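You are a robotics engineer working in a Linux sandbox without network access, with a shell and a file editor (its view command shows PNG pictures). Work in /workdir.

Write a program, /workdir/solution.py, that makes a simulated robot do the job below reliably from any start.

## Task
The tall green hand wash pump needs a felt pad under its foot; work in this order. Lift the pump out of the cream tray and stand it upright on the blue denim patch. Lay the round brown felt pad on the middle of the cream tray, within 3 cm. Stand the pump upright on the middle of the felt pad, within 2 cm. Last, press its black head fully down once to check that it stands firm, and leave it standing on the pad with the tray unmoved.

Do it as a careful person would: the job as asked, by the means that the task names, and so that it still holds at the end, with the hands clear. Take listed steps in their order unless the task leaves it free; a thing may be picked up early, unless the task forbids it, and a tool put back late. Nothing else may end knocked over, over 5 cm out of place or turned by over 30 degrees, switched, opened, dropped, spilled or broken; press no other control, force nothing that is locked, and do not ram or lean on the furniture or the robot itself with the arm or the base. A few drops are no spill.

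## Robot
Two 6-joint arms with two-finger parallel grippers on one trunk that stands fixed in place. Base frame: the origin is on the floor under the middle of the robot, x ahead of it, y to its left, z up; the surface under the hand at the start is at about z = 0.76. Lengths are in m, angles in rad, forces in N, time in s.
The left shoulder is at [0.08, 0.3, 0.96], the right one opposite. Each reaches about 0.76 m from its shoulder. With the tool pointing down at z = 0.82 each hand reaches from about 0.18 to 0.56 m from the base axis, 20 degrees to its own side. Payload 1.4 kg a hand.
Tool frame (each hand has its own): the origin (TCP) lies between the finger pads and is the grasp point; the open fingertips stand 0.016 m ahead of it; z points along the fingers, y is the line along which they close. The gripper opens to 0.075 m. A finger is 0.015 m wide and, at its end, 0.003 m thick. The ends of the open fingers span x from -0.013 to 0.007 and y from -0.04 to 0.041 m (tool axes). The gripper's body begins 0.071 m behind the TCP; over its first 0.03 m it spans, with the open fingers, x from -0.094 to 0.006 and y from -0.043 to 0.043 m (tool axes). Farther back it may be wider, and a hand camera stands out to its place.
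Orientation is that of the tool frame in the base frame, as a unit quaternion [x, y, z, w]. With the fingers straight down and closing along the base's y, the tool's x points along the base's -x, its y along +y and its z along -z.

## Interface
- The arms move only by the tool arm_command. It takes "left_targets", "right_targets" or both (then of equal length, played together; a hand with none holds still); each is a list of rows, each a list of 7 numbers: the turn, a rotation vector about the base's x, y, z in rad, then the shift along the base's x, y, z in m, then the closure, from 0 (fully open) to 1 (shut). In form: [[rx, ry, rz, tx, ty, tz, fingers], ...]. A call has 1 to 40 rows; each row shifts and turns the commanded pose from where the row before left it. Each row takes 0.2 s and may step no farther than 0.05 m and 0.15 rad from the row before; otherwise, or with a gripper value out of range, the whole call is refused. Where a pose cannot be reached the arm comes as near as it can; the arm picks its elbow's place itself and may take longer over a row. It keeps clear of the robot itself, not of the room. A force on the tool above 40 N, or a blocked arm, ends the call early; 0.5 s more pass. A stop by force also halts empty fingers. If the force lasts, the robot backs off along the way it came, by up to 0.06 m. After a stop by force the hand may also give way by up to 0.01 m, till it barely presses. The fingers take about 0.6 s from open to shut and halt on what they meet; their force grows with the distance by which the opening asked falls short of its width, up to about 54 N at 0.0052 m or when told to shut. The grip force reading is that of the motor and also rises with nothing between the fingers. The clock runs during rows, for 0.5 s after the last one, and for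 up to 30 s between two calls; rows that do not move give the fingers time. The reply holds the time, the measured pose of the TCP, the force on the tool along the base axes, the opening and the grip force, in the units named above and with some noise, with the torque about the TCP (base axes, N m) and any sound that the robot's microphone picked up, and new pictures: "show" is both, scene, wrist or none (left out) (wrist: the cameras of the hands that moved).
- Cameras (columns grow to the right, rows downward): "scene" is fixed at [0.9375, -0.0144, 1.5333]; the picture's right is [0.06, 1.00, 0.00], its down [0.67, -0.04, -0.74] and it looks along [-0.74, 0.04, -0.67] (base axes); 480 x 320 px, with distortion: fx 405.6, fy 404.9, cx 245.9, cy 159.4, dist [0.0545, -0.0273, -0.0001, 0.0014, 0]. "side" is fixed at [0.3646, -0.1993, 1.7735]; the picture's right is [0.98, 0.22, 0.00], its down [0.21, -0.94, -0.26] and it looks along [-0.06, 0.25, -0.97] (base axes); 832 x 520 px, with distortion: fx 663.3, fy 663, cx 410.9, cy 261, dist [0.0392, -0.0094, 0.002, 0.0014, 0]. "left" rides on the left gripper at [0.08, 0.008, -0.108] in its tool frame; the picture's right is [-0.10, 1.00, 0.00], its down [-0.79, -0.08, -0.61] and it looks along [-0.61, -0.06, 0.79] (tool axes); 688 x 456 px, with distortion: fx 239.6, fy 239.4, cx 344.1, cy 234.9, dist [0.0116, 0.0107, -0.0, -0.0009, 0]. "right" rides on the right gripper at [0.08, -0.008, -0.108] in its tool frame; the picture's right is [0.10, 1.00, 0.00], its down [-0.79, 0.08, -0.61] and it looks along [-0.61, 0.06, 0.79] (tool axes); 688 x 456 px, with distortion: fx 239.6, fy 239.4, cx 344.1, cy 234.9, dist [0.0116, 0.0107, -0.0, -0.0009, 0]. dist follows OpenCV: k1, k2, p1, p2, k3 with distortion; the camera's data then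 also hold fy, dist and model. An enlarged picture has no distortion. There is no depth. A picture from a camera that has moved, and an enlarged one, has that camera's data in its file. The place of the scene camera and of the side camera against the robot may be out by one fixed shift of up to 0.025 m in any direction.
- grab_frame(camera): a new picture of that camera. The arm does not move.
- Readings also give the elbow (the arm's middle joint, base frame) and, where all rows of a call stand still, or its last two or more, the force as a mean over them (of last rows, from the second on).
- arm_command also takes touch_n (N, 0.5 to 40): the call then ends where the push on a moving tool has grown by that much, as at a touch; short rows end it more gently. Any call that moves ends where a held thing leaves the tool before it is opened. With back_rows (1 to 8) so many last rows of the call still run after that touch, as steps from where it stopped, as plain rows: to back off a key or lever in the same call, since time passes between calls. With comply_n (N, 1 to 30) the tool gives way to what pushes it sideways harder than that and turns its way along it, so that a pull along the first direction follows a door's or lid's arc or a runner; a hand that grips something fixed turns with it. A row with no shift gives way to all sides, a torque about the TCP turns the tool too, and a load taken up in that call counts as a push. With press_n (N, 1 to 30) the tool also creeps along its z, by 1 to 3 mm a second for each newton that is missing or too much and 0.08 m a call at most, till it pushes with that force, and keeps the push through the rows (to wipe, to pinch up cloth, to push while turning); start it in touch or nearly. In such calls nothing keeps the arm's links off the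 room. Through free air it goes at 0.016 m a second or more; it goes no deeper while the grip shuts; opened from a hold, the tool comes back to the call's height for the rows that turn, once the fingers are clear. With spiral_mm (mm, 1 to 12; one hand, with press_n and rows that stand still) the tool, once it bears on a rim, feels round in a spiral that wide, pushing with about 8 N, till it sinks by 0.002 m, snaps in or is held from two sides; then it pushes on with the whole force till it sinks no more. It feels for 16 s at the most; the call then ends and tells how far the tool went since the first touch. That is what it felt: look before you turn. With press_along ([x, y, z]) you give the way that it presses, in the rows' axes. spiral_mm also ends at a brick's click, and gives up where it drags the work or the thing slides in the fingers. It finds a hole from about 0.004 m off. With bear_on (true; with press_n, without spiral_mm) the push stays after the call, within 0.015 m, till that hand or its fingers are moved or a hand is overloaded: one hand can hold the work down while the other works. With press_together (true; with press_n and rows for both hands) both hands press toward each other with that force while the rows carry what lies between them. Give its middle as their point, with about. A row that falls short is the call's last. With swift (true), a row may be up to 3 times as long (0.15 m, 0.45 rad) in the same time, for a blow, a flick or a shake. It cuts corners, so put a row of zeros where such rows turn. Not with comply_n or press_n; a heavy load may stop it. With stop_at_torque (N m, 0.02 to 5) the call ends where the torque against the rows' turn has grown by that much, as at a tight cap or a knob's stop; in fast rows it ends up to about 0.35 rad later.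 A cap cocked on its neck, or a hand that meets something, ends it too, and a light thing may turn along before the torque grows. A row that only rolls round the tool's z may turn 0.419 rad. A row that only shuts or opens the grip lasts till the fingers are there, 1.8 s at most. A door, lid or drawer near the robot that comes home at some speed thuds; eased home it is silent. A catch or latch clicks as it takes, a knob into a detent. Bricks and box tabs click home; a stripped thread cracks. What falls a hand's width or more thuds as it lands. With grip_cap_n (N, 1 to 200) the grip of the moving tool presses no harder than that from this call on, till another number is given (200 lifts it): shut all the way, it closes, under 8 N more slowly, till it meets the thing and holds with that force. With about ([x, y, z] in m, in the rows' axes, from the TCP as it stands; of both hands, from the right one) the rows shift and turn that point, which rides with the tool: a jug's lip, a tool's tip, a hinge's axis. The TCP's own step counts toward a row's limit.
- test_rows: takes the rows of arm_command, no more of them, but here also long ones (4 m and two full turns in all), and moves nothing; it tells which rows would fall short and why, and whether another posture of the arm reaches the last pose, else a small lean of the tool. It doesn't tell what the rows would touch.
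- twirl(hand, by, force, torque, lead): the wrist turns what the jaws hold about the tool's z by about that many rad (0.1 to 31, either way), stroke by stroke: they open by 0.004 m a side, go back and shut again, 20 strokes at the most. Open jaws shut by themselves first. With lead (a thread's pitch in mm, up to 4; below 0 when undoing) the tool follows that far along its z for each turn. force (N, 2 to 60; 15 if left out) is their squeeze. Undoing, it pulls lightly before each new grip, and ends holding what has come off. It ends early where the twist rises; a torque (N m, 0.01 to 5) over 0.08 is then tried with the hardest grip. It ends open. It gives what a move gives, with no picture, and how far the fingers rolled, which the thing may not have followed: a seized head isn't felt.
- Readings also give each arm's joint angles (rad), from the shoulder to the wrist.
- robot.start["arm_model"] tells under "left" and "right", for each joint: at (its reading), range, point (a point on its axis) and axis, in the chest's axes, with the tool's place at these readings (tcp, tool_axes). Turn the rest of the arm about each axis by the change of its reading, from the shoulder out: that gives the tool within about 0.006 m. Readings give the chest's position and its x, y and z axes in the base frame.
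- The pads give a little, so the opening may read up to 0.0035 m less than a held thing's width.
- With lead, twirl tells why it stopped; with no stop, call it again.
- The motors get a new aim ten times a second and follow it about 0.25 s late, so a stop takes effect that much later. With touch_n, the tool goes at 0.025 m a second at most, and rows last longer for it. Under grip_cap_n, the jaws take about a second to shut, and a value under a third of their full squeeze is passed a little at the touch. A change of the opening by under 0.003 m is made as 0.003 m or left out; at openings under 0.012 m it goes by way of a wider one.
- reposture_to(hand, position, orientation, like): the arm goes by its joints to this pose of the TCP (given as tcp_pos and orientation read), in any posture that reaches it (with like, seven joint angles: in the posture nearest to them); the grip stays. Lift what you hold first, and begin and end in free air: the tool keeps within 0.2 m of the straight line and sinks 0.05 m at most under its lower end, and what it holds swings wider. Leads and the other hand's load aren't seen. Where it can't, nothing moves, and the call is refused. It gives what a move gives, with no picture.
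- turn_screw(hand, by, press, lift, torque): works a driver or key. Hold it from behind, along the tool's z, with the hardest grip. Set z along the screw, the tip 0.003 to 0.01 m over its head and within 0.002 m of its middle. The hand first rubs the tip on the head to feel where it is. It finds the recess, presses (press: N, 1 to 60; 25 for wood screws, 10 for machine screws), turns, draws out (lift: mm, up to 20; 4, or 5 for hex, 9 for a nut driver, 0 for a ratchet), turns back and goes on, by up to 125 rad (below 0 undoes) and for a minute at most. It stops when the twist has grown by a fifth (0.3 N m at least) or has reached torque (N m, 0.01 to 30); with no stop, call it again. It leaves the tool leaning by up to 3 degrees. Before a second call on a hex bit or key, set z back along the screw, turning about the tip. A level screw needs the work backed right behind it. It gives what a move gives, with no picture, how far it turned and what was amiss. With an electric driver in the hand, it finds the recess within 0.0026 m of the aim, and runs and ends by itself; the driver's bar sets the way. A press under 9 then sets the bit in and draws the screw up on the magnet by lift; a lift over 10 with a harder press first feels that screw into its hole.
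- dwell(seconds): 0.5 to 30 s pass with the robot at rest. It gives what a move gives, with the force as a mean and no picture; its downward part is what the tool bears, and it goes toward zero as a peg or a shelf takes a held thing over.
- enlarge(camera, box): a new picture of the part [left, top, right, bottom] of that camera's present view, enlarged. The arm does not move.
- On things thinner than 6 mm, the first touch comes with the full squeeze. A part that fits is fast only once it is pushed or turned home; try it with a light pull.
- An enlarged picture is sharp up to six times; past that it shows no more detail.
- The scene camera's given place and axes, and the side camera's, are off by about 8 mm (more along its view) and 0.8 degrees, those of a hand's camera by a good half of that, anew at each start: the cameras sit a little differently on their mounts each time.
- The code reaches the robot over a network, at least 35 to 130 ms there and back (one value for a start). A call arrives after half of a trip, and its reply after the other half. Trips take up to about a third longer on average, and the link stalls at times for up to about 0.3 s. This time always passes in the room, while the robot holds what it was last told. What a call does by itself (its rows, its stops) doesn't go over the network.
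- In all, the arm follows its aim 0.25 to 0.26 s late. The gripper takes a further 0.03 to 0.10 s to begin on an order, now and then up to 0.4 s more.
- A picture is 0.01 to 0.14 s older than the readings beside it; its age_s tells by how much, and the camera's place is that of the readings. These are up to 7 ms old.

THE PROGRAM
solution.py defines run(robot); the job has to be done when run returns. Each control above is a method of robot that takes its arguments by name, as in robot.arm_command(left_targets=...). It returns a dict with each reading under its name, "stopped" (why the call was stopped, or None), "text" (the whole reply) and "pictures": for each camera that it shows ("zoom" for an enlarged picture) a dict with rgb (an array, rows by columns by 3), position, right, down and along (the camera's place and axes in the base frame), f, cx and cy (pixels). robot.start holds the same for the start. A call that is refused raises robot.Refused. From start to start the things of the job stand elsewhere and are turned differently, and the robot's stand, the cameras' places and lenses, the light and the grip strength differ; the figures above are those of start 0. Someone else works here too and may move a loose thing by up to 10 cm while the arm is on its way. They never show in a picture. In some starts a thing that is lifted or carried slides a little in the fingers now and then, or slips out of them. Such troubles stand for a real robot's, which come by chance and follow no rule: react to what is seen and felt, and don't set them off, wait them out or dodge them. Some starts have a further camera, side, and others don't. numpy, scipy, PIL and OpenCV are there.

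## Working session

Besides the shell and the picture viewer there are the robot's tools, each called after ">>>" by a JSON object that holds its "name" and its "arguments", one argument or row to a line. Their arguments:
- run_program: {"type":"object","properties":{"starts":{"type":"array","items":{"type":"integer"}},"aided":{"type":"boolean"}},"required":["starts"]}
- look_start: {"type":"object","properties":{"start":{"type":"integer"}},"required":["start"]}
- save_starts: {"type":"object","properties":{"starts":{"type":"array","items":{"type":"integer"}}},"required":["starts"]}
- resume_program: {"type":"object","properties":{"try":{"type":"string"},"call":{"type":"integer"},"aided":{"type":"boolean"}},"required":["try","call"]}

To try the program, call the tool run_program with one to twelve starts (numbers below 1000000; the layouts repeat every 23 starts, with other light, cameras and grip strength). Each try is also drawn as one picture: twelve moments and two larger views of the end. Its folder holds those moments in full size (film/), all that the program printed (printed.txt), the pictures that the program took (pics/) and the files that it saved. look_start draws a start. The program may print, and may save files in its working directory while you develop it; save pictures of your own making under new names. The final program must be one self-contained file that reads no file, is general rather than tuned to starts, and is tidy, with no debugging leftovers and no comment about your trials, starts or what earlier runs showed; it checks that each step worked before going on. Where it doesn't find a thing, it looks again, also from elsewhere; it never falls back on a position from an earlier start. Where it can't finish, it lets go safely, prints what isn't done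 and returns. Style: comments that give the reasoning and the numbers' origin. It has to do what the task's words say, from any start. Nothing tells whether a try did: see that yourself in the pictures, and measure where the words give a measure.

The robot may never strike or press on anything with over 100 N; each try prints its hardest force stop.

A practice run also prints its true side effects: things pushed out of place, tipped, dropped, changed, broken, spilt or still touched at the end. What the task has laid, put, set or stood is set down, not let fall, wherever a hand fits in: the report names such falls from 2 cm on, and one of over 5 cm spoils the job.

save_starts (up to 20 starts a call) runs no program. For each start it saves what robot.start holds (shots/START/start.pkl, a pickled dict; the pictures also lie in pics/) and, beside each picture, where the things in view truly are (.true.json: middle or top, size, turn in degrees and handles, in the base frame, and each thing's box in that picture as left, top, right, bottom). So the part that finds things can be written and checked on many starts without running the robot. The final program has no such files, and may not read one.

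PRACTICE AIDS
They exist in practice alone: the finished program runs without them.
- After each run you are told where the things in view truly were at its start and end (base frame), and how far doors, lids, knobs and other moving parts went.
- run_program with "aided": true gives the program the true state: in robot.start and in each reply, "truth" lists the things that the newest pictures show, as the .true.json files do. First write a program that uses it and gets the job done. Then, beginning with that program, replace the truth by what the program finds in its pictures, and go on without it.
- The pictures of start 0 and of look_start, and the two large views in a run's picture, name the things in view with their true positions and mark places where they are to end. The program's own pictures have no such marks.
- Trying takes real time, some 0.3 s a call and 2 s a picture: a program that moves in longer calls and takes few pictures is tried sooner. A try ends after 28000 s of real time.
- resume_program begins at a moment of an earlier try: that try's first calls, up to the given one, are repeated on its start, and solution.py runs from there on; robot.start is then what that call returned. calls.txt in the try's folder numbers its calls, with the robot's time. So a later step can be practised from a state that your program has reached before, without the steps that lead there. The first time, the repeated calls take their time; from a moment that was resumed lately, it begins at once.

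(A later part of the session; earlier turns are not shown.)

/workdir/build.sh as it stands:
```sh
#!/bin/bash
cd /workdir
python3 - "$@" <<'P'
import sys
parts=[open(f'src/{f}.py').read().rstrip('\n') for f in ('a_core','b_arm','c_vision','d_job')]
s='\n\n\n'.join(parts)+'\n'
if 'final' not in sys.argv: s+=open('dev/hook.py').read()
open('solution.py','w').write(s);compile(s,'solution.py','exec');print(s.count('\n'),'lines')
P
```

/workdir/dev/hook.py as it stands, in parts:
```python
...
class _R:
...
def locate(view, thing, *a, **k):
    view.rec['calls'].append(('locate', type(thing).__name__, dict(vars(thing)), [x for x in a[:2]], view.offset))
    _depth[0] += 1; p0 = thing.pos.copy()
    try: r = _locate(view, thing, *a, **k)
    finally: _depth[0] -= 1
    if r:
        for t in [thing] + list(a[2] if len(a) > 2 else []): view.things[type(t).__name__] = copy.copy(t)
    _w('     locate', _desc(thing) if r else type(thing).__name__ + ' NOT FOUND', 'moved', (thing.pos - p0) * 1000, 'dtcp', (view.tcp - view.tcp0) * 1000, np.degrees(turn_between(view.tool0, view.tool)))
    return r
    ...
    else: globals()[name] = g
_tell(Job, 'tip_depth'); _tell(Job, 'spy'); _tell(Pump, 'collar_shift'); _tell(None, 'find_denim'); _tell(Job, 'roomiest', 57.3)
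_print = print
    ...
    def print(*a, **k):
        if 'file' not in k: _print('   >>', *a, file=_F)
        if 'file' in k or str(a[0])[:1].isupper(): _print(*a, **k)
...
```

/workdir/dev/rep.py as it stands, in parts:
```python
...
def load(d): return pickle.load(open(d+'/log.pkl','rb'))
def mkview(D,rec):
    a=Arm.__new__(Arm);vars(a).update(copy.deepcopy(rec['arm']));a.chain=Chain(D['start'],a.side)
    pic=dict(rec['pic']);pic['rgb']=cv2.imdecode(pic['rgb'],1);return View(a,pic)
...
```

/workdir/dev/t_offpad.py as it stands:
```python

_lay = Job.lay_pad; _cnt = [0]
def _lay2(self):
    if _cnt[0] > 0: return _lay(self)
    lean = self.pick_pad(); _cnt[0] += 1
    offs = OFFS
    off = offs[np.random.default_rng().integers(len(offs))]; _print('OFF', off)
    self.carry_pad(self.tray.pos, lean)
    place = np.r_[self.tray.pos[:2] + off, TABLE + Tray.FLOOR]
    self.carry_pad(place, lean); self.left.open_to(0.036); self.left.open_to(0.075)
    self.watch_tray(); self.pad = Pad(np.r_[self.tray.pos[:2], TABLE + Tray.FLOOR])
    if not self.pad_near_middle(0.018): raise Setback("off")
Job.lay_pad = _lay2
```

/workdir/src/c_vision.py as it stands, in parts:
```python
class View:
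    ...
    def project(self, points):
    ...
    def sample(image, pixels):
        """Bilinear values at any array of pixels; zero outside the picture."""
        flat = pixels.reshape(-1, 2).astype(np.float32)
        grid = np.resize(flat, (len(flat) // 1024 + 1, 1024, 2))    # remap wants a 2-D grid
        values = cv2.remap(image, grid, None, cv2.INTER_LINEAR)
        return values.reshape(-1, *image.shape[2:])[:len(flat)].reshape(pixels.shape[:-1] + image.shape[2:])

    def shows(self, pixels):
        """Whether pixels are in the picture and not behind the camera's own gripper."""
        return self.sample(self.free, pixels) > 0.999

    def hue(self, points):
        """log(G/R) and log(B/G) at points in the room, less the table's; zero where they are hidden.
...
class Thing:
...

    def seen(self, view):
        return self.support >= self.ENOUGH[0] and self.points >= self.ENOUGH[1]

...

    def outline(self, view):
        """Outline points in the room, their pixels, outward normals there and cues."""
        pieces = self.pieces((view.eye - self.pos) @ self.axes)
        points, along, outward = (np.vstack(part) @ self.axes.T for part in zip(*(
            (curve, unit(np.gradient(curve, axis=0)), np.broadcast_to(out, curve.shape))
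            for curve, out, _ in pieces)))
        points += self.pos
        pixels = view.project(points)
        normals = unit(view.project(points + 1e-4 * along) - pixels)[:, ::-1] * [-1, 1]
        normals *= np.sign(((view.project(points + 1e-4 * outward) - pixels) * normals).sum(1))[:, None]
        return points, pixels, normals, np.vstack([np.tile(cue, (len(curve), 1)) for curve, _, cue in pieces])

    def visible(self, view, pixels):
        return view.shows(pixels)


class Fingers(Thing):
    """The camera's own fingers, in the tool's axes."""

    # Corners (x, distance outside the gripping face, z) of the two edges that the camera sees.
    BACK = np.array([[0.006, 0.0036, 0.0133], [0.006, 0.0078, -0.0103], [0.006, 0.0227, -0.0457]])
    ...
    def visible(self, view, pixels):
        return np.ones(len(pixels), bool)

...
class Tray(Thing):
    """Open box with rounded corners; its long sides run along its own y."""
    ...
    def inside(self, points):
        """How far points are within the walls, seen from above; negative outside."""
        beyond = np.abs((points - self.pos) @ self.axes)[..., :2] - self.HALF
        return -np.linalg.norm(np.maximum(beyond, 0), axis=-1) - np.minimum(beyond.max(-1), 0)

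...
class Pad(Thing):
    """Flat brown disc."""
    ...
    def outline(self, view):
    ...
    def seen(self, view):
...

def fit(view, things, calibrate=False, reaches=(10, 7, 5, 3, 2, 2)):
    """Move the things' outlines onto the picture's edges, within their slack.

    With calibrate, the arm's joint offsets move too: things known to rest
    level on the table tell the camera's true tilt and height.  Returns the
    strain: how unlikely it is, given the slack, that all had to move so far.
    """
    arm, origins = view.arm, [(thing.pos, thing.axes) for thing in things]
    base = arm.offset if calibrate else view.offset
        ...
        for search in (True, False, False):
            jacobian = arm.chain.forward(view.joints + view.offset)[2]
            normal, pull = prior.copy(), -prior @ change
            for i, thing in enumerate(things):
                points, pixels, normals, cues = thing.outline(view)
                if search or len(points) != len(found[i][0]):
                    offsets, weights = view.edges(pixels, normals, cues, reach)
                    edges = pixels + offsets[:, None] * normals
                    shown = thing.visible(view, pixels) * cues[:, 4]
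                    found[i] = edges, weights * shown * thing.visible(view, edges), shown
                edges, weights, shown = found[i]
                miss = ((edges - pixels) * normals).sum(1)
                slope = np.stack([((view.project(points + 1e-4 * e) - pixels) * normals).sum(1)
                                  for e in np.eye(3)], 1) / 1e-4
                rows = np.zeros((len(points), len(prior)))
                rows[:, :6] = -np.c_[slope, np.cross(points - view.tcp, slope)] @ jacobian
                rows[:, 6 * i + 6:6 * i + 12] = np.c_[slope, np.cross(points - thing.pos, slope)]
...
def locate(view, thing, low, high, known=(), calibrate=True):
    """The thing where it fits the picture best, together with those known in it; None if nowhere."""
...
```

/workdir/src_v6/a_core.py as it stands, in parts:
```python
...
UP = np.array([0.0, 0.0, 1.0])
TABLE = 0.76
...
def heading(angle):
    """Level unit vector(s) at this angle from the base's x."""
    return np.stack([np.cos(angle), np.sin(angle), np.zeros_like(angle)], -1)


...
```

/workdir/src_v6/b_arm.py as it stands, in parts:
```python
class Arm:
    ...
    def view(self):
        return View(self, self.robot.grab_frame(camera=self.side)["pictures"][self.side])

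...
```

```bash
cd /workdir && python3 - <<'P'
p='src/c_vision.py'; s=open(p).read()
def rep(a,b,n=1):
    global s
    assert s.count(a)==n,(a,s.count(a)); s=s.replace(a,b)
i=s.index('    def outline(self, view):\n        # In the tray'); j=s.index('    def seen(self, view):\n        # Many')
s=s[:i]+'''    def exposed(self, view, points):
        # In the tray, a point shows only if its sight line leaves by the opening.
        sight = view.eye - points
        at_rim = points + sight * (TABLE + Tray.RIM - points[:, 2:]) / sight[:, 2:]
        return (self.tray.inside(at_rim) > Tray.WALL + 0.002) | (self.tray.inside(self.pos) < 0)

'''+s[j:]
rep('''    def visible(self, view, pixels):
        return view.shows(pixels)

''','''    def visible(self, view, pixels):
        return view.shows(pixels)

    def exposed(self, view, points):
        """Which outline points no other known thing hides."""
        return True

''')
rep("shown = thing.visible(view, pixels) * cues[:, 4]","shown = thing.visible(view, pixels) * thing.exposed(view, points) * cues[:, 4]")
open(p,'w').write(s)
P
sed -i 's/self.pad = Pad(np.r_\[self.tray.pos\[:2\], TABLE + Tray.FLOOR\])/self.pad.pos = np.r_[self.tray.pos[:2], TABLE + Tray.FLOOR]/' dev/t_offpad.py
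cat > dev/padtest.py <<'P'
exec(open('/workdir/dev/rep.py').read())
from multiprocessing import Pool
cv2.setNumThreads(1)
def one(d):
    D=load(d); out=[]; tray=None; bias=None
    for r in D['views']:
        if r['side']!='left': continue
        for c in r['calls']:
            if c[1]=='Tray' and c[0]=='locate' and c[2]['support']>0: tray=Tray(c[2]['pos'],c[2]['axes'])
        for c in r['calls']:
            if c[1]!='Pad' or tray is None or 'felt pad' not in r['truth'] or 'guest tray' not in r['truth']: continue
            v=mkview(D,r); p=Pad(c[2]['pos'],tray)
            ok=locate(v,p,*c[3])
            T=r['truth']; rel=(np.array(T['felt pad']['centre'])-T['guest tray']['centre'])[:2]
            under=np.linalg.norm((np.array(T['felt pad']['centre'])-T['hand wash pump']['centre'])[:2])<0.02
            err=np.linalg.norm((p.pos-tray.pos)[:2]-rel)*1000 if ok else -1
            out.append((d[-12:],r['n'],bool(ok),bool(under),round(err),(rel*1000).round().tolist(),round(p.support,2),int(p.points)))
    return out
if __name__=='__main__':
    ds=[d for a in sys.argv[1:] for d in sorted(glob.glob('/workdir/runs/'+a+'*')) if os.path.exists(d+'/log.pkl')]
    O=sum(Pool(os.cpu_count()).map(one,ds),[])
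    pickle.dump(O,open('/tmp/padtest.pkl','wb'))
    print(len(O),'found',sum(o[2] for o in O),'under',sum(o[3] for o in O))
    print('found though under:',[o for o in O if o[2] and o[3]])
    print('bad:');[print(o) for o in O if o[2] and o[4]>15]
    print('partial:',[(o[0],o[1],o[4],o[7]) for o in O if o[2] and o[7]<22][:40])
P
nproc; time OMP_NUM_THREADS=1 python3 dev/padtest.py 032 031 030 029 028 027 025 2>&1 | cut -c1-1800
```

```text
2
988 found 397 under 26
found though under: [('/028_start10', 165, True, True, 126, [-1.0, 3.0], np.float64(0.86), 18)]
bad:
('s/032_start1', 115, True, False, 136, [-45.0, 21.0], np.float64(0.88), 22)
('s/031_start3', 92, True, False, 16, [-50.0, 40.0], np.float64(1.0), 32)
('s/031_start3', 95, True, False, 19, [-50.0, 40.0], np.float64(1.0), 32)
('s/031_start3', 99, True, False, 23, [-50.0, 40.0], np.float64(1.0), 25)
('s/031_start3', 113, True, False, 17, [-25.0, 40.0], np.float64(1.0), 32)
('s/030_start4', 53, True, False, 92, [-111.0, 135.0], np.float64(0.94), 30)
('s/030_start4', 55, True, False, 92, [-111.0, 135.0], np.float64(1.0), 32)
('s/028_start1', 131, True, False, 98, [-3.0, 120.0], np.float64(0.88), 28)
('/028_start10', 165, True, True, 126, [-1.0, 3.0], np.float64(0.86), 18)
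('/028_start14', 93, True, False, 21, [27.0, 132.0], np.float64(1.0), 32)
('/028_start14', 95, True, False, 21, [27.0, 132.0], np.float64(1.0), 32)
('/028_start14', 99, True, False, 22, [27.0, 132.0], np.float64(1.0), 32)
('/028_start14', 102, True, False, 24, [27.0, 132.0], np.float64(0.88), 28)
('/028_start14', 104, True, False, 23, [27.0, 132.0], np.float64(0.88), 28)
('/028_start19', 120, True, False, 22, [-2.0, 140.0], np.float64(0.59), 19)
('/028_start19', 134, True, False, 21, [-2.0, 140.0], np.float64(0.59), 19)
('/028_start19', 137, True, False, 24, [-2.0, 140.0], np.float64(0.59), 19)
('/028_start19', 157, True, False, 21, [-2.0, 140.0], np.float64(0.66), 21)
('/028_start19', 162, True, False, 24, [-2.0, 140.0], np.float64(0.66), 21)
('/028_start19', 183, True, False, 24, [-2.0, 140.0], np.float64(0.66), 21)
('/028_start19', 185, True, False, 24, [-2.0, 140.0], np.float64(0.66), 21)
('/028_start19', 192, True, False, 28, [-2.0, 140.0], np.float64(0.59), 19)
('/028_start19', 200, True, False, 23, [-2.0, 140.0], np.float64(1.0), 32)
('/028_start19', 210, True, False, 23, [-2.0, 140.0], np.float64(0.62), 20)
('/028_start19', 218, True, False, 31, [-2.0, 140.0], np.float64(0.56), 18)
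('s/028_start6', 57, True, False, 19, [-11.0, 178.0], np.float64(1.0), 32)
('s/028_start6', 148, True, False, 20, [8.0, -11.0], np.float64(1.0), 32)
partial: [('s/032_start1', 69, 6, 20), ('s/032_start1', 103, 3, 16), ('s/032_start1', 113, 7, 20), ('s/032_start1', 125, 6, 14), ('s/032_start1', 135, 7, 20), ('s/032_start1', 147, 6, 14), ('s/032_start1', 157, 5, 21), ('s/032_start1', 169, 6, 16), ('s/032_start1', 179, 6, 21), ('s/032_start1', 191, 5, 16), ('s/032_start1', 214, 7, 14), ('s/032_start1', 224, 5, 21), ('s/032_start1', 237, 6, 14), ('s/032_start1', 259, 5, 16), ('s/032_start1', 269, 5, 21), ('s/032_start1', 281, 6, 16), ('s/032_start1', 303, 5, 16), ('s/032_start1', 313, 5, 21), ('s/032_start1', 325, 6, 16), ('s/032_start1', 335, 6, 21), ('/032_start11', 107, 6, 15), ('/032_start11', 109, 2, 21), ('/032_start11', 134, 1, 20), ('/032_start16', 68, 2, 21), ('/032_start16', 74, 6, 19), ('/032_start16', 76, 1, 14), ('/032_start20', 72, 3, 13), ('/032_start20', 74, 1, 17), ('/032_start20', 76, 3, 14), ('/032_start20', 84, 4, 19), ('/032_start20', 86, 2, 15), ('/032_start20', 88, 1, 13), ('/032_start20', 94, 6, 21), ('/032_start20', 100, 8, 19), ('/032_start20', 119, 8, 15), ('/032_start20', 121, 5, 12), ('/032_start20', 126, 5, 18), ('/032_start20', 128, 7, 15), ('s/032_start9', 92, 9, 21), ('s/031_start1', 70, 3, 20)]
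real	1m23.382s
user	2m28.279s
sys	0m1.651s
```

```bash
cd /workdir && python3 - <<'P'
s=open('dev/padtest.py').read()
s=s.replace("round(p.support,2),int(p.points)))","round(float(p.support),2),int(p.points),feat(v,p) if ok else None,bool(tray.inside(p.pos)>0),round(float(np.linalg.norm(p.pos-v.eye)),2)))")
s=s.replace("def one(d):","""def feat(view,p):
    circle, top = heading(np.arange(12) * np.pi / 6), p.pos + p.HEIGHT * UP
    felt, around = top + 0.006 * circle, view.project(top + 0.023 * circle)
    c=view.sample(view.log, around).mean(1) - np.median(view.sample(view.log, view.project(felt)))
    c=c[view.shows(around)]
    return [round(float(x),2) for x in (np.percentile(c,30),np.median(c),*np.median(view.hue(felt),0))]
def one(d):""")
s=s[:s.index("    print('bad:')")]+'''    print('bad:');[print(o) for o in O if o[2] and o[4]>35]
    G=[o for o in O if o[2] and o[4]<=35 and o[9]]
    for nm,g in (('full',[o for o in G if o[7]>22]),('part',[o for o in G if o[7]<=22])):
        print(nm,len(g),'support',np.percentile([o[6] for o in g],[0,5,50]).round(2).tolist(),'feat',np.percentile([o[8] for o in g],[0,5,50,95,100],axis=0).T.round(2).tolist())
'''
open('dev/padtest.py','w').write(s)
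P
time OMP_NUM_THREADS=1 python3 dev/padtest.py 032 031 030 029 028 027 025 2>&1 | cut -c1-1800
```

```text
988 found 397 under 26
found though under: [('/028_start10', 165, True, True, 126, [-1.0, 3.0], 0.86, 18, [0.45, 0.54, 0.0, -0.01], True, 0.45)]
bad:
('s/032_start1', 115, True, False, 136, [-45.0, 21.0], 0.88, 22, [0.36, 0.38, 0.07, 0.09], True, 0.41)
('s/030_start4', 53, True, False, 92, [-111.0, 135.0], 0.94, 30, [0.6, 0.66, -0.08, 0.12], False, 0.21)
('s/030_start4', 55, True, False, 92, [-111.0, 135.0], 1.0, 32, [0.93, 1.23, -0.01, 0.15], False, 0.16)
('s/028_start1', 131, True, False, 98, [-3.0, 120.0], 0.88, 28, [0.28, 0.34, 0.08, 0.1], False, 0.44)
('/028_start10', 165, True, True, 126, [-1.0, 3.0], 0.86, 18, [0.45, 0.54, 0.0, -0.01], True, 0.45)
full 155 support [0.75, 0.94, 1.0] feat [[0.48, 0.62, 0.8, 1.02, 1.39], [0.6, 0.66, 0.85, 1.08, 1.46], [-0.17, -0.11, -0.04, 0.01, 0.03], [0.06, 0.08, 0.16, 0.23, 0.25]]
part 63 support [0.66, 0.86, 1.0] feat [[0.32, 0.42, 0.75, 1.15, 1.51], [0.44, 0.61, 0.89, 1.3, 1.72], [-0.11, -0.09, -0.01, 0.05, 0.08], [0.03, 0.09, 0.15, 0.22, 0.24]]
real	1m33.806s
user	2m45.695s
sys	0m1.845s
```

```bash
cd /workdir && python3 - <<'P'
p='src/c_vision.py'; s=open(p).read()
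i=s.index('    def seen(self, view):\n        # Many'); j=s.index('def fit(')
s=s[:i]+'''    def seen(self, view):
        # Many dark spots have such an outline, but the felt has nearly the wood's hue (within
        # 0.1 of the figures below) and is 0.6 or more darker than what is round it, a shadow 0.4.
        circle, top = heading(np.arange(12) * np.pi / 6), self.pos + self.HEIGHT * UP
        felt, around = top + 0.006 * circle, view.project(top + 0.023 * circle)
        if not super().seen(view) or np.abs(np.median(view.hue(felt), 0) - [-0.05, 0.15]).max() > 0.18:
            return False
        distance = np.linalg.norm(self.pos - view.eye)
        if distance < 0.23 and self.points >= 18:   # just ahead of the fingers a shadow may take part of it
            return True
        darker = view.sample(view.log, around).mean(1) - np.median(view.sample(view.log, view.project(felt)))
        darker = np.where(view.shows(around), darker, 0.6)
        # Beyond 0.45 m it is under 15 px wide; where a wall hides part of its 32 points, it has to be nearer.
        limit = 0.45 if self.points > 22 else 0.36 * (self.tray.inside(self.pos) > 0)
        return self.support > 0.85 and (darker > 0.25).mean() > 0.7 and np.median(darker) > 0.5 and distance < limit


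'''+s[j:]
open(p,'w').write(s)
P
time OMP_NUM_THREADS=1 python3 dev/padtest.py 032 031 030 029 028 027 025 2>&1 | cut -c1-600
python3 - <<'P'
import pickle
O=pickle.load(open('/tmp/padtest.pkl','rb'))
print([(o[1],o[10]) for o in O if o[0].endswith('032_start1') and o[2]][:14])
P
```

```text
988 found 382 under 26
found though under: []
bad:
('s/030_start4', 53, True, False, 92, [-111.0, 135.0], 0.94, 30, [0.6, 0.66, -0.08, 0.12], False, 0.21)
('s/030_start4', 55, True, False, 92, [-111.0, 135.0], 1.0, 32, [0.93, 1.23, -0.01, 0.15], False, 0.16)
full 155 support [0.75, 0.94, 1.0] feat [[0.48, 0.62, 0.8, 1.02, 1.39], [0.6, 0.66, 0.85, 1.08, 1.46], [-0.17, -0.11, -0.04, 0.01, 0.03], [0.06, 0.08, 0.16, 0.23, 0.25]]
part 51 support [0.66, 0.86, 1.0] feat [[0.32, 0.42, 0.76, 1.15, 1.51], [0.44, 0.6, 0.92, 1.31, 1.72], [-0.11, -0.1, -0.01, 0.05, 0.08], [0.03, 0.09, 0.15, 0.22, 0.24]]
[(49, 0.35), (52, 0.19), (54, 0.15), (71, 0.38), (74, 0.2), (81, 0.16), (103, 0.31), (113, 0.33), (125, 0.31), (135, 0.33), (147, 0.31), (157, 0.33), (169, 0.31), (179, 0.33)]
real	1m35.119s
user	2m46.861s
sys	0m1.940s
```

```bash
cd /workdir && sed -i "s/_tell(Job, 'spy'); /_tell(Job, 'stands_free', 1); /" dev/hook.py && ./build.sh && cd /tmp/imp && python3 -c "import runpy; runpy.run_path('/workdir/solution.py')"
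```

```text
1388 lines
```

>>> {"name": "run_program", "arguments": {
  "starts": [20,11,3,1,14,8],
  "aided": true
}}

```text
start 20: the program crashed; ended at 206 s after 181 calls; force stops 0; side effects: none; picture: runs/035_start20/film.png
truly, at the start (base frame, m): hand wash pump middle [0.485, 0.05, 0.84], turned 90.0 degrees; denim patch middle [0.482, -0.218, 0.763], its own corners [[0.569, -0.27, 0.763], [0.555, -0.153, 0.765], [0.398, -0.168, 0.763], [0.412, -0.285, 0.763]], 100% lying open; felt pad middle [0.422, 0.261, 0.762], turned -99.0 degrees; guest tray middle [0.485, 0.05, 0.777], turned 90.0 degrees; hand wash pump head middle [0.492, 0.05, 0.939], slid to -0.0 (shut 0.0, open 0.013); red wool cake middle [0.456, 0.4, 0.79], turned -90.0 degrees; sewing machine sew key middle [0.636, -0.398, 0.925], slid to -0.0 (shut 0.0, open 0.002); sewing machine foot lifter middle [0.676, -0.353, 0.943], turned to 40.0 degrees (shut 0.0, open 40.0); wool winder crank middle [0.529, 0.56, 0.829], turned to 0.0 degrees (shut 0.0, open 180.0); wool winder spindle middle [0.586, 0.56, 0.873], turned to 0.0 degrees (shut 0.0, open 90.0); white bobbin middle [0.736, -0.22, 0.766], turned 90.0 degrees; blue thread spool middle [0.716, -0.14, 0.781], turned 90.0 degrees; sewing machine middle [0.676, -0.53, 0.899], turned -90.0 degrees; brass thimble middle [0.676, -0.06, 0.771], turned 90.0 degrees; button press lever middle [0.679, 0.098, 1.082], turned to 0.0 degrees (shut 0.0, open 66.0); button press ram middle [0.751, 0.129, 0.937], slid to 0.0 (shut 0.0, open 0.076)
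truly, at the end (base frame, m): hand wash pump middle [0.478, 0.061, 0.844], turned 92.0 degrees; denim patch middle [0.482, -0.218, 0.763], its own corners [[0.569, -0.27, 0.763], [0.555, -0.153, 0.765], [0.398, -0.168, 0.763], [0.412, -0.285, 0.763]], 100% lying open; felt pad middle [0.482, 0.059, 0.766], turned -122.0 degrees; guest tray middle [0.485, 0.05, 0.777], turned 90.0 degrees; hand wash pump head middle [0.485, 0.061, 0.943], slid to -0.0 (shut 0.0, open 0.013); red wool cake middle [0.456, 0.4, 0.79], turned -90.0 degrees; button press lever middle [0.679, 0.098, 1.082], turned to 0.0 degrees (shut 0.0, open 66.0); brass thimble middle [0.676, -0.06, 0.771], turned 90.0 degrees; blue thread spool middle [0.716, -0.14, 0.781], turned 90.0 degrees; button press ram middle [0.751, 0.129, 0.937], slid to 0.0 (shut 0.0, open 0.076); sewing machine foot lifter middle [0.676, -0.353, 0.943], turned to 40.0 degrees (shut 0.0, open 40.0); sewing machine sew key middle [0.636, -0.398, 0.925], slid to -0.0 (shut 0.0, open 0.002)
truly, parts that move: hand wash pump head slides from 0 (shut) to 13 (open) mm: -0 at the start, -0 to 13 on the way, -0 at the end; sewing machine sew key slides from 0 (shut) to 2 (open) mm: -0 at the start, -0 to -0 on the way, -0 at the end; sewing machine foot lifter turns from 0 (shut) to 40 (open) degrees: 40 at the start, 40 to 40 on the way, 40 at the end; wool winder crank turns from 0 (shut) to 180 (open) degrees: 0 at the start, 0 to 0 on the way, 0 at the end; wool winder spindle turns from 0 (shut) to 90 (open) degrees: 0 at the start, 0 to 0 on the way, 0 at the end; button press lever turns from 0 (shut) to 66 (open) degrees: 0 at the start, 0 to 0 on the way, 0 at the end; button press ram slides from 0 (shut) to 76 (open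) mm: 0 at the start, 0 to 0 on the way, 0 at the end; sewing machine switch turns from -7 (shut) to 7 (open) degrees: -7 at the start, -7 to -7 on the way, -7 at the end
Finished.
Traceback (most recent call last):
  File "solution.py", line 1387, in run
    _flush(); _pk.dump(dict(log=_L, views=_RECS, start={k: v for k, v in robot.start.items() if k != 'pictures'}), open('log.pkl', 'wb'))
              ~~~~~~~~^^^^^^^^^^^^^^^^^^^^^^^^^^^^^^^^^^^^^^^^^^^^^^^^^^^^^^^^^^^^^^^^^^^^^^^^^^^^^^^^^^^^^^^^^^^^^^^^^^^^^^^^^^^^^^^^^^^
_pickle.PicklingError: Can't pickle <class '<run_path>.Tray'>: import of module '<run_path>' failed

start 11: the program crashed; ended at 252 s after 224 calls; force stops 0; side effects: none; picture: runs/035_start11/film.png
truly, at the start (base frame, m): hand wash pump middle [0.485, 0.1, 0.84], turned 90.0 degrees; denim patch middle [0.482, -0.168, 0.763], its own corners [[0.569, -0.22, 0.763], [0.555, -0.103, 0.765], [0.398, -0.118, 0.763], [0.412, -0.235, 0.763]], 100% lying open; felt pad middle [0.565, 0.335, 0.762], turned 57.0 degrees; guest tray middle [0.485, 0.1, 0.777], turned 90.0 degrees; hand wash pump head middle [0.492, 0.1, 0.939], slid to -0.0 (shut 0.0, open 0.013); red wool cake middle [0.456, 0.45, 0.79], turned -90.0 degrees; sewing machine sew key middle [0.636, -0.348, 0.925], slid to -0.0 (shut 0.0, open 0.002); wool winder crank middle [0.529, 0.61, 0.829], turned to 0.0 degrees (shut 0.0, open 180.0); sewing machine middle [0.676, -0.48, 0.899], turned -90.0 degrees; wool winder spindle middle [0.586, 0.61, 0.873], turned to 0.0 degrees (shut 0.0, open 90.0); button press lever middle [0.679, 0.148, 1.082], turned to 0.0 degrees (shut 0.0, open 66.0); button press ram middle [0.751, 0.179, 0.937], slid to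 0.0 (shut 0.0, open 0.076); white bobbin middle [0.736, -0.17, 0.766], turned 90.0 degrees; sewing machine switch middle [0.618, -0.62, 0.85], turned to -7.0 degrees (shut -7.0, open 7.0); blue thread spool middle [0.716, -0.09, 0.781], turned 90.0 degrees; bare steel bobbin middle [0.786, -0.21, 0.766], turned 90.0 degrees
truly, at the end (base frame, m): hand wash pump middle [0.477, 0.105, 0.844], turned 96.0 degrees; denim patch middle [0.482, -0.168, 0.763], its own corners [[0.569, -0.22, 0.763], [0.555, -0.103, 0.765], [0.398, -0.118, 0.763], [0.412, -0.235, 0.763]], 100% lying open; felt pad middle [0.481, 0.106, 0.766], turned 27.0 degrees; guest tray middle [0.485, 0.1, 0.777], turned 90.0 degrees; hand wash pump head middle [0.484, 0.106, 0.943], slid to -0.0 (shut 0.0, open 0.013); red wool cake middle [0.456, 0.45, 0.79], turned -90.0 degrees; button press lever middle [0.679, 0.148, 1.082], turned to 0.0 degrees (shut 0.0, open 66.0); brass thimble middle [0.676, -0.01, 0.771], turned 90.0 degrees; blue thread spool middle [0.716, -0.09, 0.781], turned 90.0 degrees; sewing machine foot lifter middle [0.676, -0.303, 0.943], turned to 40.0 degrees (shut 0.0, open 40.0); sewing machine sew key middle [0.636, -0.348, 0.925], slid to -0.0 (shut 0.0, open 0.002); button press ram middle [0.751, 0.179, 0.937], slid to 0.0 (shut 0.0, open 0.076)
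truly, parts that move: hand wash pump head slides from 0 (shut) to 13 (open) mm: -0 at the start, -0 to 13 on the way, -0 at the end; sewing machine sew key slides from 0 (shut) to 2 (open) mm: -0 at the start, -0 to -0 on the way, -0 at the end; wool winder crank turns from 0 (shut) to 180 (open) degrees: 0 at the start, 0 to 0 on the way, 0 at the end; wool winder spindle turns from 0 (shut) to 90 (open) degrees: 0 at the start, 0 to 0 on the way, 0 at the end; button press lever turns from 0 (shut) to 66 (open) degrees: 0 at the start, 0 to 0 on the way, 0 at the end; button press ram slides from 0 (shut) to 76 (open) mm: 0 at the start, 0 to 0 on the way, 0 at the end; sewing machine switch turns from -7 (shut) to 7 (open) degrees: -7 at the start, -7 to -7 on the way, -7 at the end; sewing machine foot lifter turns from 0 (shut) to 40 (open) degrees: 40 at the start, 40 to 40 on the way, 40 at the end
Finished.
Traceback (most recent call last):
  File "solution.py", line 1387, in run
    _flush(); _pk.dump(dict(log=_L, views=_RECS, start={k: v for k, v in robot.start.items() if k != 'pictures'}), open('log.pkl', 'wb'))
              ~~~~~~~~^^^^^^^^^^^^^^^^^^^^^^^^^^^^^^^^^^^^^^^^^^^^^^^^^^^^^^^^^^^^^^^^^^^^^^^^^^^^^^^^^^^^^^^^^^^^^^^^^^^^^^^^^^^^^^^^^^^
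_pickle.PicklingError: Can't pickle <class '<run_path>.Tray'>: import of module '<run_path>' failed

start 3: the program crashed; ended at 207 s after 174 calls; force stops 0; side effects: none; picture: runs/035_start3/film.png
truly, at the start (base frame, m): hand wash pump middle [0.435, 0.05, 0.84], turned 90.0 degrees; denim patch middle [0.432, -0.218, 0.763], its own corners [[0.519, -0.27, 0.763], [0.505, -0.153, 0.765], [0.348, -0.168, 0.763], [0.362, -0.285, 0.763]], 100% lying open; felt pad middle [0.461, 0.237, 0.762], turned -60.0 degrees; guest tray middle [0.435, 0.05, 0.777], turned 90.0 degrees; hand wash pump head middle [0.442, 0.05, 0.939], slid to -0.0 (shut 0.0, open 0.013); red wool cake middle [0.406, 0.4, 0.79], turned -90.0 degrees; sewing machine sew key middle [0.586, -0.398, 0.925], slid to -0.0 (shut 0.0, open 0.002); sewing machine foot lifter middle [0.626, -0.353, 0.943], turned to 40.0 degrees (shut 0.0, open 40.0); wool winder crank middle [0.479, 0.56, 0.829], turned to 0.0 degrees (shut 0.0, open 180.0); wool winder spindle middle [0.536, 0.56, 0.873], turned to 0.0 degrees (shut 0.0, open 90.0); white bobbin middle [0.686, -0.22, 0.766], turned 90.0 degrees; blue thread spool middle [0.666, -0.14, 0.781], turned 90.0 degrees; sewing machine middle [0.626, -0.53, 0.899], turned -90.0 degrees; button press ram middle [0.701, 0.129, 0.937], slid to 0.0 (shut 0.0, open 0.076); brass thimble middle [0.626, -0.06, 0.771], turned 90.0 degrees; bare steel bobbin middle [0.736, -0.26, 0.766], turned 90.0 degrees
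truly, at the end (base frame, m): hand wash pump middle [0.436, 0.055, 0.844], turned 91.0 degrees; denim patch middle [0.432, -0.218, 0.763], its own corners [[0.519, -0.27, 0.763], [0.505, -0.153, 0.765], [0.348, -0.168, 0.763], [0.362, -0.285, 0.763]], 100% lying open; felt pad middle [0.437, 0.054, 0.766], turned -85.0 degrees; guest tray middle [0.435, 0.05, 0.777], turned 90.0 degrees; hand wash pump head middle [0.442, 0.055, 0.943], slid to -0.0 (shut 0.0, open 0.013); red wool cake middle [0.406, 0.4, 0.79], turned -90.0 degrees; button press lever middle [0.629, 0.098, 1.082], turned to 0.0 degrees (shut 0.0, open 66.0); brass thimble middle [0.626, -0.06, 0.771], turned 90.0 degrees; blue thread spool middle [0.666, -0.14, 0.781], turned 90.0 degrees; button press ram middle [0.701, 0.129, 0.937], slid to 0.0 (shut 0.0, open 0.076); sewing machine foot lifter middle [0.626, -0.353, 0.943], turned to 40.0 degrees (shut 0.0, open 40.0); sewing machine sew key middle [0.586, -0.398, 0.925], slid to -0.0 (shut 0.0, open 0.002)
truly, parts that move: hand wash pump head slides from 0 (shut) to 13 (open) mm: -0 at the start, -0 to 13 on the way, -0 at the end; sewing machine sew key slides from 0 (shut) to 2 (open) mm: -0 at the start, -0 to -0 on the way, -0 at the end; sewing machine foot lifter turns from 0 (shut) to 40 (open) degrees: 40 at the start, 40 to 40 on the way, 40 at the end; wool winder crank turns from 0 (shut) to 180 (open) degrees: 0 at the start, 0 to 0 on the way, 0 at the end; wool winder spindle turns from 0 (shut) to 90 (open) degrees: 0 at the start, 0 to 0 on the way, 0 at the end; button press ram slides from 0 (shut) to 76 (open) mm: 0 at the start, 0 to 0 on the way, 0 at the end; button press lever turns from 0 (shut) to 66 (open) degrees: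 0 at the start, 0 to 0 on the way, 0 at the end; sewing machine switch turns from -7 (shut) to 7 (open) degrees: -7 at the start, -7 to -7 on the way, -7 at the end
Finished.
Traceback (most recent call last):
  File "solution.py", line 1387, in run
    _flush(); _pk.dump(dict(log=_L, views=_RECS, start={k: v for k, v in robot.start.items() if k != 'pictures'}), open('log.pkl', 'wb'))
              ~~~~~~~~^^^^^^^^^^^^^^^^^^^^^^^^^^^^^^^^^^^^^^^^^^^^^^^^^^^^^^^^^^^^^^^^^^^^^^^^^^^^^^^^^^^^^^^^^^^^^^^^^^^^^^^^^^^^^^^^^^^
_pickle.PicklingError: Can't pickle <class '<run_path>.Tray'>: import of module '<run_path>' failed

start 1: the program crashed; ended at 231 s after 198 calls; force stops 0; side effects: none; picture: runs/035_start1/film.png
truly, at the start (base frame, m): hand wash pump middle [0.535, 0.05, 0.84], turned 90.0 degrees; denim patch middle [0.532, -0.218, 0.763], its own corners [[0.619, -0.27, 0.763], [0.605, -0.153, 0.765], [0.448, -0.168, 0.763], [0.462, -0.285, 0.763]], 100% lying open; felt pad middle [0.481, 0.289, 0.762], turned -124.0 degrees; guest tray middle [0.535, 0.05, 0.777], turned 90.0 degrees; hand wash pump head middle [0.542, 0.05, 0.939], slid to -0.0 (shut 0.0, open 0.013); red wool cake middle [0.506, 0.4, 0.79], turned -90.0 degrees; sewing machine sew key middle [0.686, -0.398, 0.925], slid to -0.0 (shut 0.0, open 0.002); wool winder crank middle [0.579, 0.56, 0.829], turned to 0.0 degrees (shut 0.0, open 180.0); sewing machine needle bar middle [0.714, -0.398, 0.88], slid to 0.0003 (shut 0.0, open 0.015); sewing machine foot lifter middle [0.726, -0.353, 0.943], turned to 40.0 degrees (shut 0.0, open 40.0); sewing machine presser foot middle [0.728, -0.398, 0.852], slid to 0.016 (shut 0.0, open 0.016); wool winder spindle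 middle [0.636, 0.56, 0.873], turned to 0.0 degrees (shut 0.0, open 90.0); sewing machine middle [0.726, -0.53, 0.899], turned -90.0 degrees; white bobbin middle [0.786, -0.22, 0.766], turned 90.0 degrees; blue thread spool middle [0.766, -0.14, 0.781], turned 90.0 degrees; brass thimble middle [0.726, -0.06, 0.771], turned 90.0 degrees
truly, at the end (base frame, m): hand wash pump middle [0.527, 0.059, 0.844], turned 115.0 degrees; denim patch middle [0.532, -0.218, 0.763], its own corners [[0.619, -0.27, 0.763], [0.605, -0.153, 0.765], [0.448, -0.168, 0.763], [0.462, -0.285, 0.763]], 100% lying open; felt pad middle [0.531, 0.058, 0.766], turned -149.0 degrees; guest tray middle [0.535, 0.05, 0.777], turned 90.0 degrees; hand wash pump head middle [0.533, 0.062, 0.943], slid to -0.0 (shut 0.0, open 0.013); red wool cake middle [0.506, 0.4, 0.79], turned -90.0 degrees; button press lever middle [0.729, 0.098, 1.082], turned to 0.0 degrees (shut 0.0, open 66.0); brass thimble middle [0.726, -0.06, 0.771], turned 90.0 degrees; button press ram middle [0.801, 0.129, 0.937], slid to 0.0 (shut 0.0, open 0.076); blue thread spool middle [0.766, -0.14, 0.781], turned 90.0 degrees
truly, parts that move: hand wash pump head slides from 0 (shut) to 13 (open) mm: -0 at the start, -0 to 13 on the way, -0 at the end; sewing machine sew key slides from 0 (shut) to 2 (open) mm: -0 at the start, -0 to -0 on the way, -0 at the end; wool winder crank turns from 0 (shut) to 180 (open) degrees: 0 at the start, 0 to 0 on the way, 0 at the end; sewing machine needle bar slides from 0 (shut) to 15 (open) mm: 0.3 at the start, 0.3 to 0.3 on the way, 0.3 at the end; sewing machine foot lifter turns from 0 (shut) to 40 (open) degrees: 40 at the start, 40 to 40 on the way, 40 at the end; sewing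 machine presser foot slides from 0 (shut) to 16 (open) mm: 16 at the start, 16 to 16 on the way, 16 at the end; wool winder spindle turns from 0 (shut) to 90 (open) degrees: 0 at the start, 0 to 0 on the way, 0 at the end; button press lever turns from 0 (shut) to 66 (open) degrees: 0 at the start, 0 to 0 on the way, 0 at the end
Setback: the right arm was stopped: stopped in row 8 (right hand): the held thing left the tool; the commanded pose is now the measured one.
Finished.
Traceback (most recent call last):
  File "solution.py", line 1387, in run
    _flush(); _pk.dump(dict(log=_L, views=_RECS, start={k: v for k, v in robot.start.items() if k != 'pictures'}), open('log.pkl', 'wb'))
              ~~~~~~~~^^^^^^^^^^^^^^^^^^^^^^^^^^^^^^^^^^^^^^^^^^^^^^^^^^^^^^^^^^^^^^^^^^^^^^^^^^^^^^^^^^^^^^^^^^^^^^^^^^^^^^^^^^^^^^^^^^^
_pickle.PicklingError: Can't pickle <class '<run_path>.Tray'>: import of module '<run_path>' failed

start 14: the program crashed; ended at 198 s after 177 calls; force stops 0; side effects: none; picture: runs/035_start14/film.png
truly, at the start (base frame, m): hand wash pump middle [0.485, 0.05, 0.84], turned 90.0 degrees; denim patch middle [0.482, -0.218, 0.763], its own corners [[0.569, -0.27, 0.763], [0.555, -0.153, 0.765], [0.398, -0.168, 0.763], [0.412, -0.285, 0.763]], 100% lying open; felt pad middle [0.462, 0.214, 0.762], turned -153.0 degrees; guest tray middle [0.485, 0.05, 0.777], turned 90.0 degrees; hand wash pump head middle [0.492, 0.05, 0.939], slid to -0.0 (shut 0.0, open 0.013); red wool cake middle [0.456, 0.4, 0.79], turned -90.0 degrees; sewing machine sew key middle [0.636, -0.398, 0.925], slid to -0.0 (shut 0.0, open 0.002); sewing machine foot lifter middle [0.676, -0.353, 0.943], turned to 40.0 degrees (shut 0.0, open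 40.0); wool winder crank middle [0.529, 0.56, 0.829], turned to 0.0 degrees (shut 0.0, open 180.0); sewing machine presser foot middle [0.678, -0.398, 0.852], slid to 0.016 (shut 0.0, open 0.016); wool winder spindle middle [0.586, 0.56, 0.873], turned to 0.0 degrees (shut 0.0, open 90.0); white bobbin middle [0.736, -0.22, 0.766], turned 90.0 degrees; blue thread spool middle [0.716, -0.14, 0.781], turned 90.0 degrees; sewing machine middle [0.676, -0.53, 0.899], turned -90.0 degrees; brass thimble middle [0.676, -0.06, 0.771], turned 90.0 degrees; button press ram middle [0.751, 0.129, 0.937], slid to 0.0 (shut 0.0, open 0.076)
truly, at the end (base frame, m): hand wash pump middle [0.482, 0.056, 0.844], turned 90.0 degrees; denim patch middle [0.482, -0.218, 0.763], its own corners [[0.569, -0.27, 0.763], [0.555, -0.153, 0.765], [0.398, -0.168, 0.763], [0.412, -0.285, 0.763]], 100% lying open; felt pad middle [0.482, 0.054, 0.766], turned -150.0 degrees; guest tray middle [0.485, 0.05, 0.777], turned 90.0 degrees; hand wash pump head middle [0.488, 0.056, 0.943], slid to -0.0 (shut 0.0, open 0.013); red wool cake middle [0.456, 0.4, 0.79], turned -90.0 degrees; button press lever middle [0.679, 0.098, 1.082], turned to 0.0 degrees (shut 0.0, open 66.0); brass thimble middle [0.676, -0.06, 0.771], turned 90.0 degrees; blue thread spool middle [0.716, -0.14, 0.781], turned 90.0 degrees; button press ram middle [0.751, 0.129, 0.937], slid to 0.0 (shut 0.0, open 0.076); sewing machine foot lifter middle [0.676, -0.353, 0.943], turned to 40.0 degrees (shut 0.0, open 40.0)
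truly, parts that move: hand wash pump head slides from 0 (shut) to 13 (open) mm: -0 at the start, -0 to 13 on the way, -0 at the end; sewing machine sew key slides from 0 (shut) to 2 (open) mm: -0 at the start, -0 to -0 on the way, -0 at the end; sewing machine foot lifter turns from 0 (shut) to 40 (open) degrees: 40 at the start, 40 to 40 on the way, 40 at the end; wool winder crank turns from 0 (shut) to 180 (open) degrees: 0 at the start, 0 to 0 on the way, 0 at the end; sewing machine presser foot slides from 0 (shut) to 16 (open) mm: 16 at the start, 16 to 16 on the way, 16 at the end; wool winder spindle turns from 0 (shut) to 90 (open) degrees: 0 at the start, 0 to 0 on the way, 0 at the end; button press ram slides from 0 (shut) to 76 (open) mm: 0 at the start, 0 to 0 on the way, 0 at the end; button press lever turns from 0 (shut) to 66 (open) degrees: 0 at the start, 0 to 0 on the way, 0 at the end
Finished.
Traceback (most recent call last):
  File "solution.py", line 1387, in run
    _flush(); _pk.dump(dict(log=_L, views=_RECS, start={k: v for k, v in robot.start.items() if k != 'pictures'}), open('log.pkl', 'wb'))
              ~~~~~~~~^^^^^^^^^^^^^^^^^^^^^^^^^^^^^^^^^^^^^^^^^^^^^^^^^^^^^^^^^^^^^^^^^^^^^^^^^^^^^^^^^^^^^^^^^^^^^^^^^^^^^^^^^^^^^^^^^^^
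_pickle.PicklingError: Can't pickle <class '<run_path>.Tray'>: import of module '<run_path>' failed

start 8: the program crashed; ended at 215 s after 200 calls; force stops 0; side effects: none; picture: runs/035_start8/film.png
truly, at the start (base frame, m): hand wash pump middle [0.485, 0.1, 0.84], turned 90.0 degrees; denim patch middle [0.482, -0.168, 0.763], its own corners [[0.569, -0.22, 0.763], [0.555, -0.103, 0.765], [0.398, -0.118, 0.763], [0.412, -0.235, 0.763]], 100% lying open; felt pad middle [0.441, 0.301, 0.762], turned 150.0 degrees; guest tray middle [0.485, 0.1, 0.777], turned 90.0 degrees; hand wash pump head middle [0.492, 0.1, 0.939], slid to -0.0 (shut 0.0, open 0.013); red wool cake middle [0.456, 0.45, 0.79], turned -90.0 degrees; sewing machine needle bar middle [0.664, -0.348, 0.88], slid to 0.0003 (shut 0.0, open 0.015); sewing machine foot lifter middle [0.676, -0.303, 0.943], turned to 40.0 degrees (shut 0.0, open 40.0); sewing machine presser foot middle [0.678, -0.348, 0.852], slid to 0.016 (shut 0.0, open 0.016); wool winder crank middle [0.529, 0.61, 0.829], turned to 0.0 degrees (shut 0.0, open 180.0); sewing machine middle [0.676, -0.48, 0.899], turned -90.0 degrees; wool winder spindle middle [0.586, 0.61, 0.873], turned to 0.0 degrees (shut 0.0, open 90.0); button press lever middle [0.679, 0.148, 1.082], turned to 0.0 degrees (shut 0.0, open 66.0); button press ram middle [0.751, 0.179, 0.937], slid to 0.0 (shut 0.0, open 0.076); white thread spool middle [0.676, -0.49, 1.049], turned 90.0 degrees; white bobbin middle [0.736, -0.17, 0.766], turned 90.0 degrees
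truly, at the end (base frame, m): hand wash pump middle [0.482, 0.112, 0.844], turned 95.0 degrees; denim patch middle [0.482, -0.168, 0.763], its own corners [[0.569, -0.22, 0.763], [0.555, -0.103, 0.765], [0.398, -0.118, 0.763], [0.412, -0.235, 0.763]], 100% lying open; felt pad middle [0.484, 0.11, 0.766], turned 126.0 degrees; guest tray middle [0.485, 0.1, 0.777], turned 90.0 degrees; hand wash pump head middle [0.489, 0.113, 0.943], slid to -0.0 (shut 0.0, open 0.013); red wool cake middle [0.456, 0.45, 0.79], turned -90.0 degrees; button press lever middle [0.679, 0.148, 1.082], turned to 0.0 degrees (shut 0.0, open 66.0); brass thimble middle [0.676, -0.01, 0.771], turned 90.0 degrees; blue thread spool middle [0.716, -0.09, 0.781], turned 90.0 degrees; sewing machine foot lifter middle [0.676, -0.303, 0.943], turned to 40.0 degrees (shut 0.0, open 40.0); sewing machine sew key middle [0.636, -0.348, 0.925], slid to -0.0 (shut 0.0, open 0.002); button press ram middle [0.751, 0.179, 0.937], slid to 0.0 (shut 0.0, open 0.076)
truly, parts that move: hand wash pump head slides from 0 (shut) to 13 (open) mm: -0 at the start, -0 to 13 on the way, -0 at the end; sewing machine needle bar slides from 0 (shut) to 15 (open) mm: 0.3 at the start, 0.3 to 0.3 on the way, 0.3 at the end; sewing machine foot lifter turns from 0 (shut) to 40 (open) degrees: 40 at the start, 40 to 40 on the way, 40 at the end; sewing machine presser foot slides from 0 (shut) to 16 (open) mm: 16 at the start, 16 to 16 on the way, 16 at the end; wool winder crank turns from 0 (shut) to 180 (open) degrees: 0 at the start, 0 to 0 on the way, 0 at the end; wool winder spindle turns from 0 (shut) to 90 (open) degrees: 0 at the start, 0 to 0 on the way, 0 at the end; button press lever turns from 0 (shut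) to 66 (open) degrees: 0 at the start, 0 to 0 on the way, 0 at the end; button press ram slides from 0 (shut) to 76 (open) mm: 0 at the start, 0 to 0 on the way, 0 at the end
Finished.
Traceback (most recent call last):
  File "solution.py", line 1387, in run
    _flush(); _pk.dump(dict(log=_L, views=_RECS, start={k: v for k, v in robot.start.items() if k != 'pictures'}), open('log.pkl', 'wb'))
              ~~~~~~~~^^^^^^^^^^^^^^^^^^^^^^^^^^^^^^^^^^^^^^^^^^^^^^^^^^^^^^^^^^^^^^^^^^^^^^^^^^^^^^^^^^^^^^^^^^^^^^^^^^^^^^^^^^^^^^^^^^^
_pickle.PicklingError: Can't pickle <class '<run_path>.Tray'>: import of module '<run_path>' failed
```

```bash
cd /workdir && sed -i "s/dict(vars(thing)), \[x/{a_: b_ for a_, b_ in vars(thing).items() if a_ != 'tray'}, [x/" dev/hook.py && python3 dev/place.py 035; for s in 20 11 1 8; do echo "--- $s"; sed -n '/== centre_pump/,$p' runs/035_start$s/trace.txt | grep -E "PIC|HeldPump|stands_free|fit Pump" | awk '/PIC left/{c++} {print}' | cut -c1-110 | awk 'BEGIN{f=0} /stands_free [01]/{f++} {if(f==0||/stands_free/)print}' | grep -v "PIC right.*81[0-9]"; grep "head 0.013" runs/035_start$s/trace.txt | tail -1 | cut -c1-100; done
```

```text
measured miss, 1st           n=6 mean [-0.1  2. ] sd [1.8 1.2] |.| 50/90/max [2.9 3.7 4.4]
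measured miss, later         n=3 mean [-0.3  0.8] sd [0.9 1. ] |.| 50/90/max [1.6 1.7 1.7]
true(before pad)-meas        n=9 mean [-0.7  0.5] sd [0.8 0.3] |.| 50/90/max [0.9 1.8 2.3]
pad shift                    n=9 mean [1.4 1.4] sd [1.  0.8] |.| 50/90/max [2.2 3.1 4.2]
true-meas                    n=9 mean [-2.2 -0.9] sd [1.  0.9] |.| 50/90/max [2.9 3.6 4.3]
tilt held                    n=9 mean [-0.3  0.3] sd [0.7 0.5] |.| 50/90/max [1.  1.4 1.4]
tilt meas                    n=9 mean [0.2 0.1] sd [0.3 0.3] |.| 50/90/max [0.4 0.7 0.8]
release shift                n=6 mean [-0.  -0.4] sd [0.6 0.5] |.| 50/90/max [0.8 1.3 1.3]
final                        n=6 mean [-2.4  0.9] sd [1.1 0.9] |.| 50/90/max [2.8 3.7 4.1]
final-meas after             n=6 mean [-2.1 -1.2] sd [1.2 0.9] |.| 50/90/max [2.3 4.  5.4]
attempts [0 6 2 1]
--- 20
109 PIC right foot [475.2  57.5 786. ] tilt [1. 1.]/1 pad [480  57 766] tray [485  50] denim [ 482 -218] 
124 PIC left foot [477.2  60.2 767. ] tilt [1. 1.]/1 pad [481  58 765] tray [485  50] denim [ 482 -218] 
     locate HeldPump 1.00/44 [496.2  67.1 767.9] tilt [0.4 0.2] moved [-1.6  1.5 -0.1] dtcp [ 0. -0.  0.] [-0.
== stands_free
129 PIC right foot [478.8  60.  768. ] tilt [-1.  0.]/0 pad [482  59 766] tray [485  50] denim [ 482 -218] 
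     fit Pump 0.86/56 [464.6  61.8 768.5] tilt [-2.  -1.9] moved [3.  3.  0.5]
   >> stands_free 1
170 PIC left foot [479.  60. 767.] tilt [0. 0.]/0 head 0.013 pad [482  59 766] tray [485  50] denim 
--- 11
106 PIC right foot [477. 106. 786.] tilt [0. 0.]/0 pad [478 104 766] tray [485 100] denim [ 482 -168] 
117 PIC left foot [475. 104. 767.] tilt [0. 0.]/0 pad [478 104 765] tray [485 100] denim [ 482 -168] 
     locate HeldPump 1.00/44 [473.5  97.1 767.9] tilt [ 0.1 -0. ] moved [ 0.3 -0.3 -0.1] dtcp [ 0. -0.  0.] [-
142 PIC left foot [476. 104. 767.] tilt [0. 0.]/0 pad [480 106 765] tray [485 100] denim [ 482 -168] 
     locate HeldPump 1.00/44 [473.4  96.8 767.9] tilt [0.5 0.5] moved [ 0.6 -1.  -0.1] dtcp [ 0. -0.  0.] [-0.
168 PIC left foot [477.8 106.  767. ] tilt [-1.  0.]/0 pad [481 107 765] tray [485 100] denim [ 482 -168] 
     locate HeldPump 1.00/44 [475.   99.1 767.9] tilt [0.2 0.3] moved [-1.6  1.2 -0.1] dtcp [ 0. -0.  0.] [-0.
== stands_free
173 PIC right foot [477. 106. 768.] tilt [0. 0.]/0 pad [481 107 766] tray [485 100] denim [ 482 -168] 
     fit Pump 0.87/60 [466.7 100.5 766.9] tilt [-1.  -1.1] moved [ 1.5  1.2 -1.1]
   >> stands_free 1
213 PIC left foot [478. 105. 767.] tilt [0. 0.]/0 head 0.013 pad [481 106 766] tray [485 100] denim 
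--- 1
126 PIC right foot [527.   57.2 788. ] tilt [0. 1.]/1 pad [529  56 766] tray [535  50] denim [ 532 -218] 
143 PIC left foot [527.  59. 767.] tilt [0. 0.]/0 pad [531  58 765] tray [535  50] denim [ 532 -218] 
     locate HeldPump 1.00/44 [520.   61.2 767.9] tilt [ 0.4 -0.3] moved [-0.8  1.5 -0.1] dtcp [ 0. -0.  0.] [-
== stands_free
148 PIC right foot [527.8  59.  768. ] tilt [-1.  0.]/0 pad [531  58 766] tray [535  50] denim [ 532 -218] 
     fit Pump 0.96/73 [518.   50.1 766.8] tilt [-1.3 -1.1] moved [ 1.4  0.8 -1.2]
   >> stands_free 1
186 PIC left foot [528.2  58.  767. ] tilt [1. 0.]/0 head 0.013 pad [532  58 766] tray [535  50] den
--- 8
108 PIC right foot [482.  107.5 785. ] tilt [0. 1.]/1 pad [482 108 766] tray [485 100] denim [ 482 -168] 
120 PIC left foot [484.5 111.  767. ] tilt [-1.  0.]/1 pad [484 110 765] tray [485 100] denim [ 482 -168] 
     locate HeldPump 1.00/44 [470.4 111.1 767.9] tilt [-0.6 -0.6] moved [ 0.8  0.7 -0.1] dtcp [ 0. -0.  0.] [-
145 PIC left foot [482.8 110.2 767. ] tilt [-1.  1.]/1 pad [484 109 765] tray [485 100] denim [ 482 -168] 
     locate HeldPump 1.00/44 [467.4 109.9 767.9] tilt [0.4 0. ] moved [-0.5 -0.3 -0.1] dtcp [ 0. -0.  0.] [-0.
== stands_free
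150 PIC right foot [482.8 110.2 768. ] tilt [-1.  1.]/1 pad [484 109 766] tray [485 100] denim [ 482 -168] 
     fit Pump 0.90/61 [492.2 119.4 768. ] tilt [-1.1 -0.6] moved [2.7 2.  0. ]
   >> stands_free 1
188 PIC left foot [483. 112. 767.] tilt [0. 0.]/0 head 0.013 pad [484 110 766] tray [485 100] denim 
```

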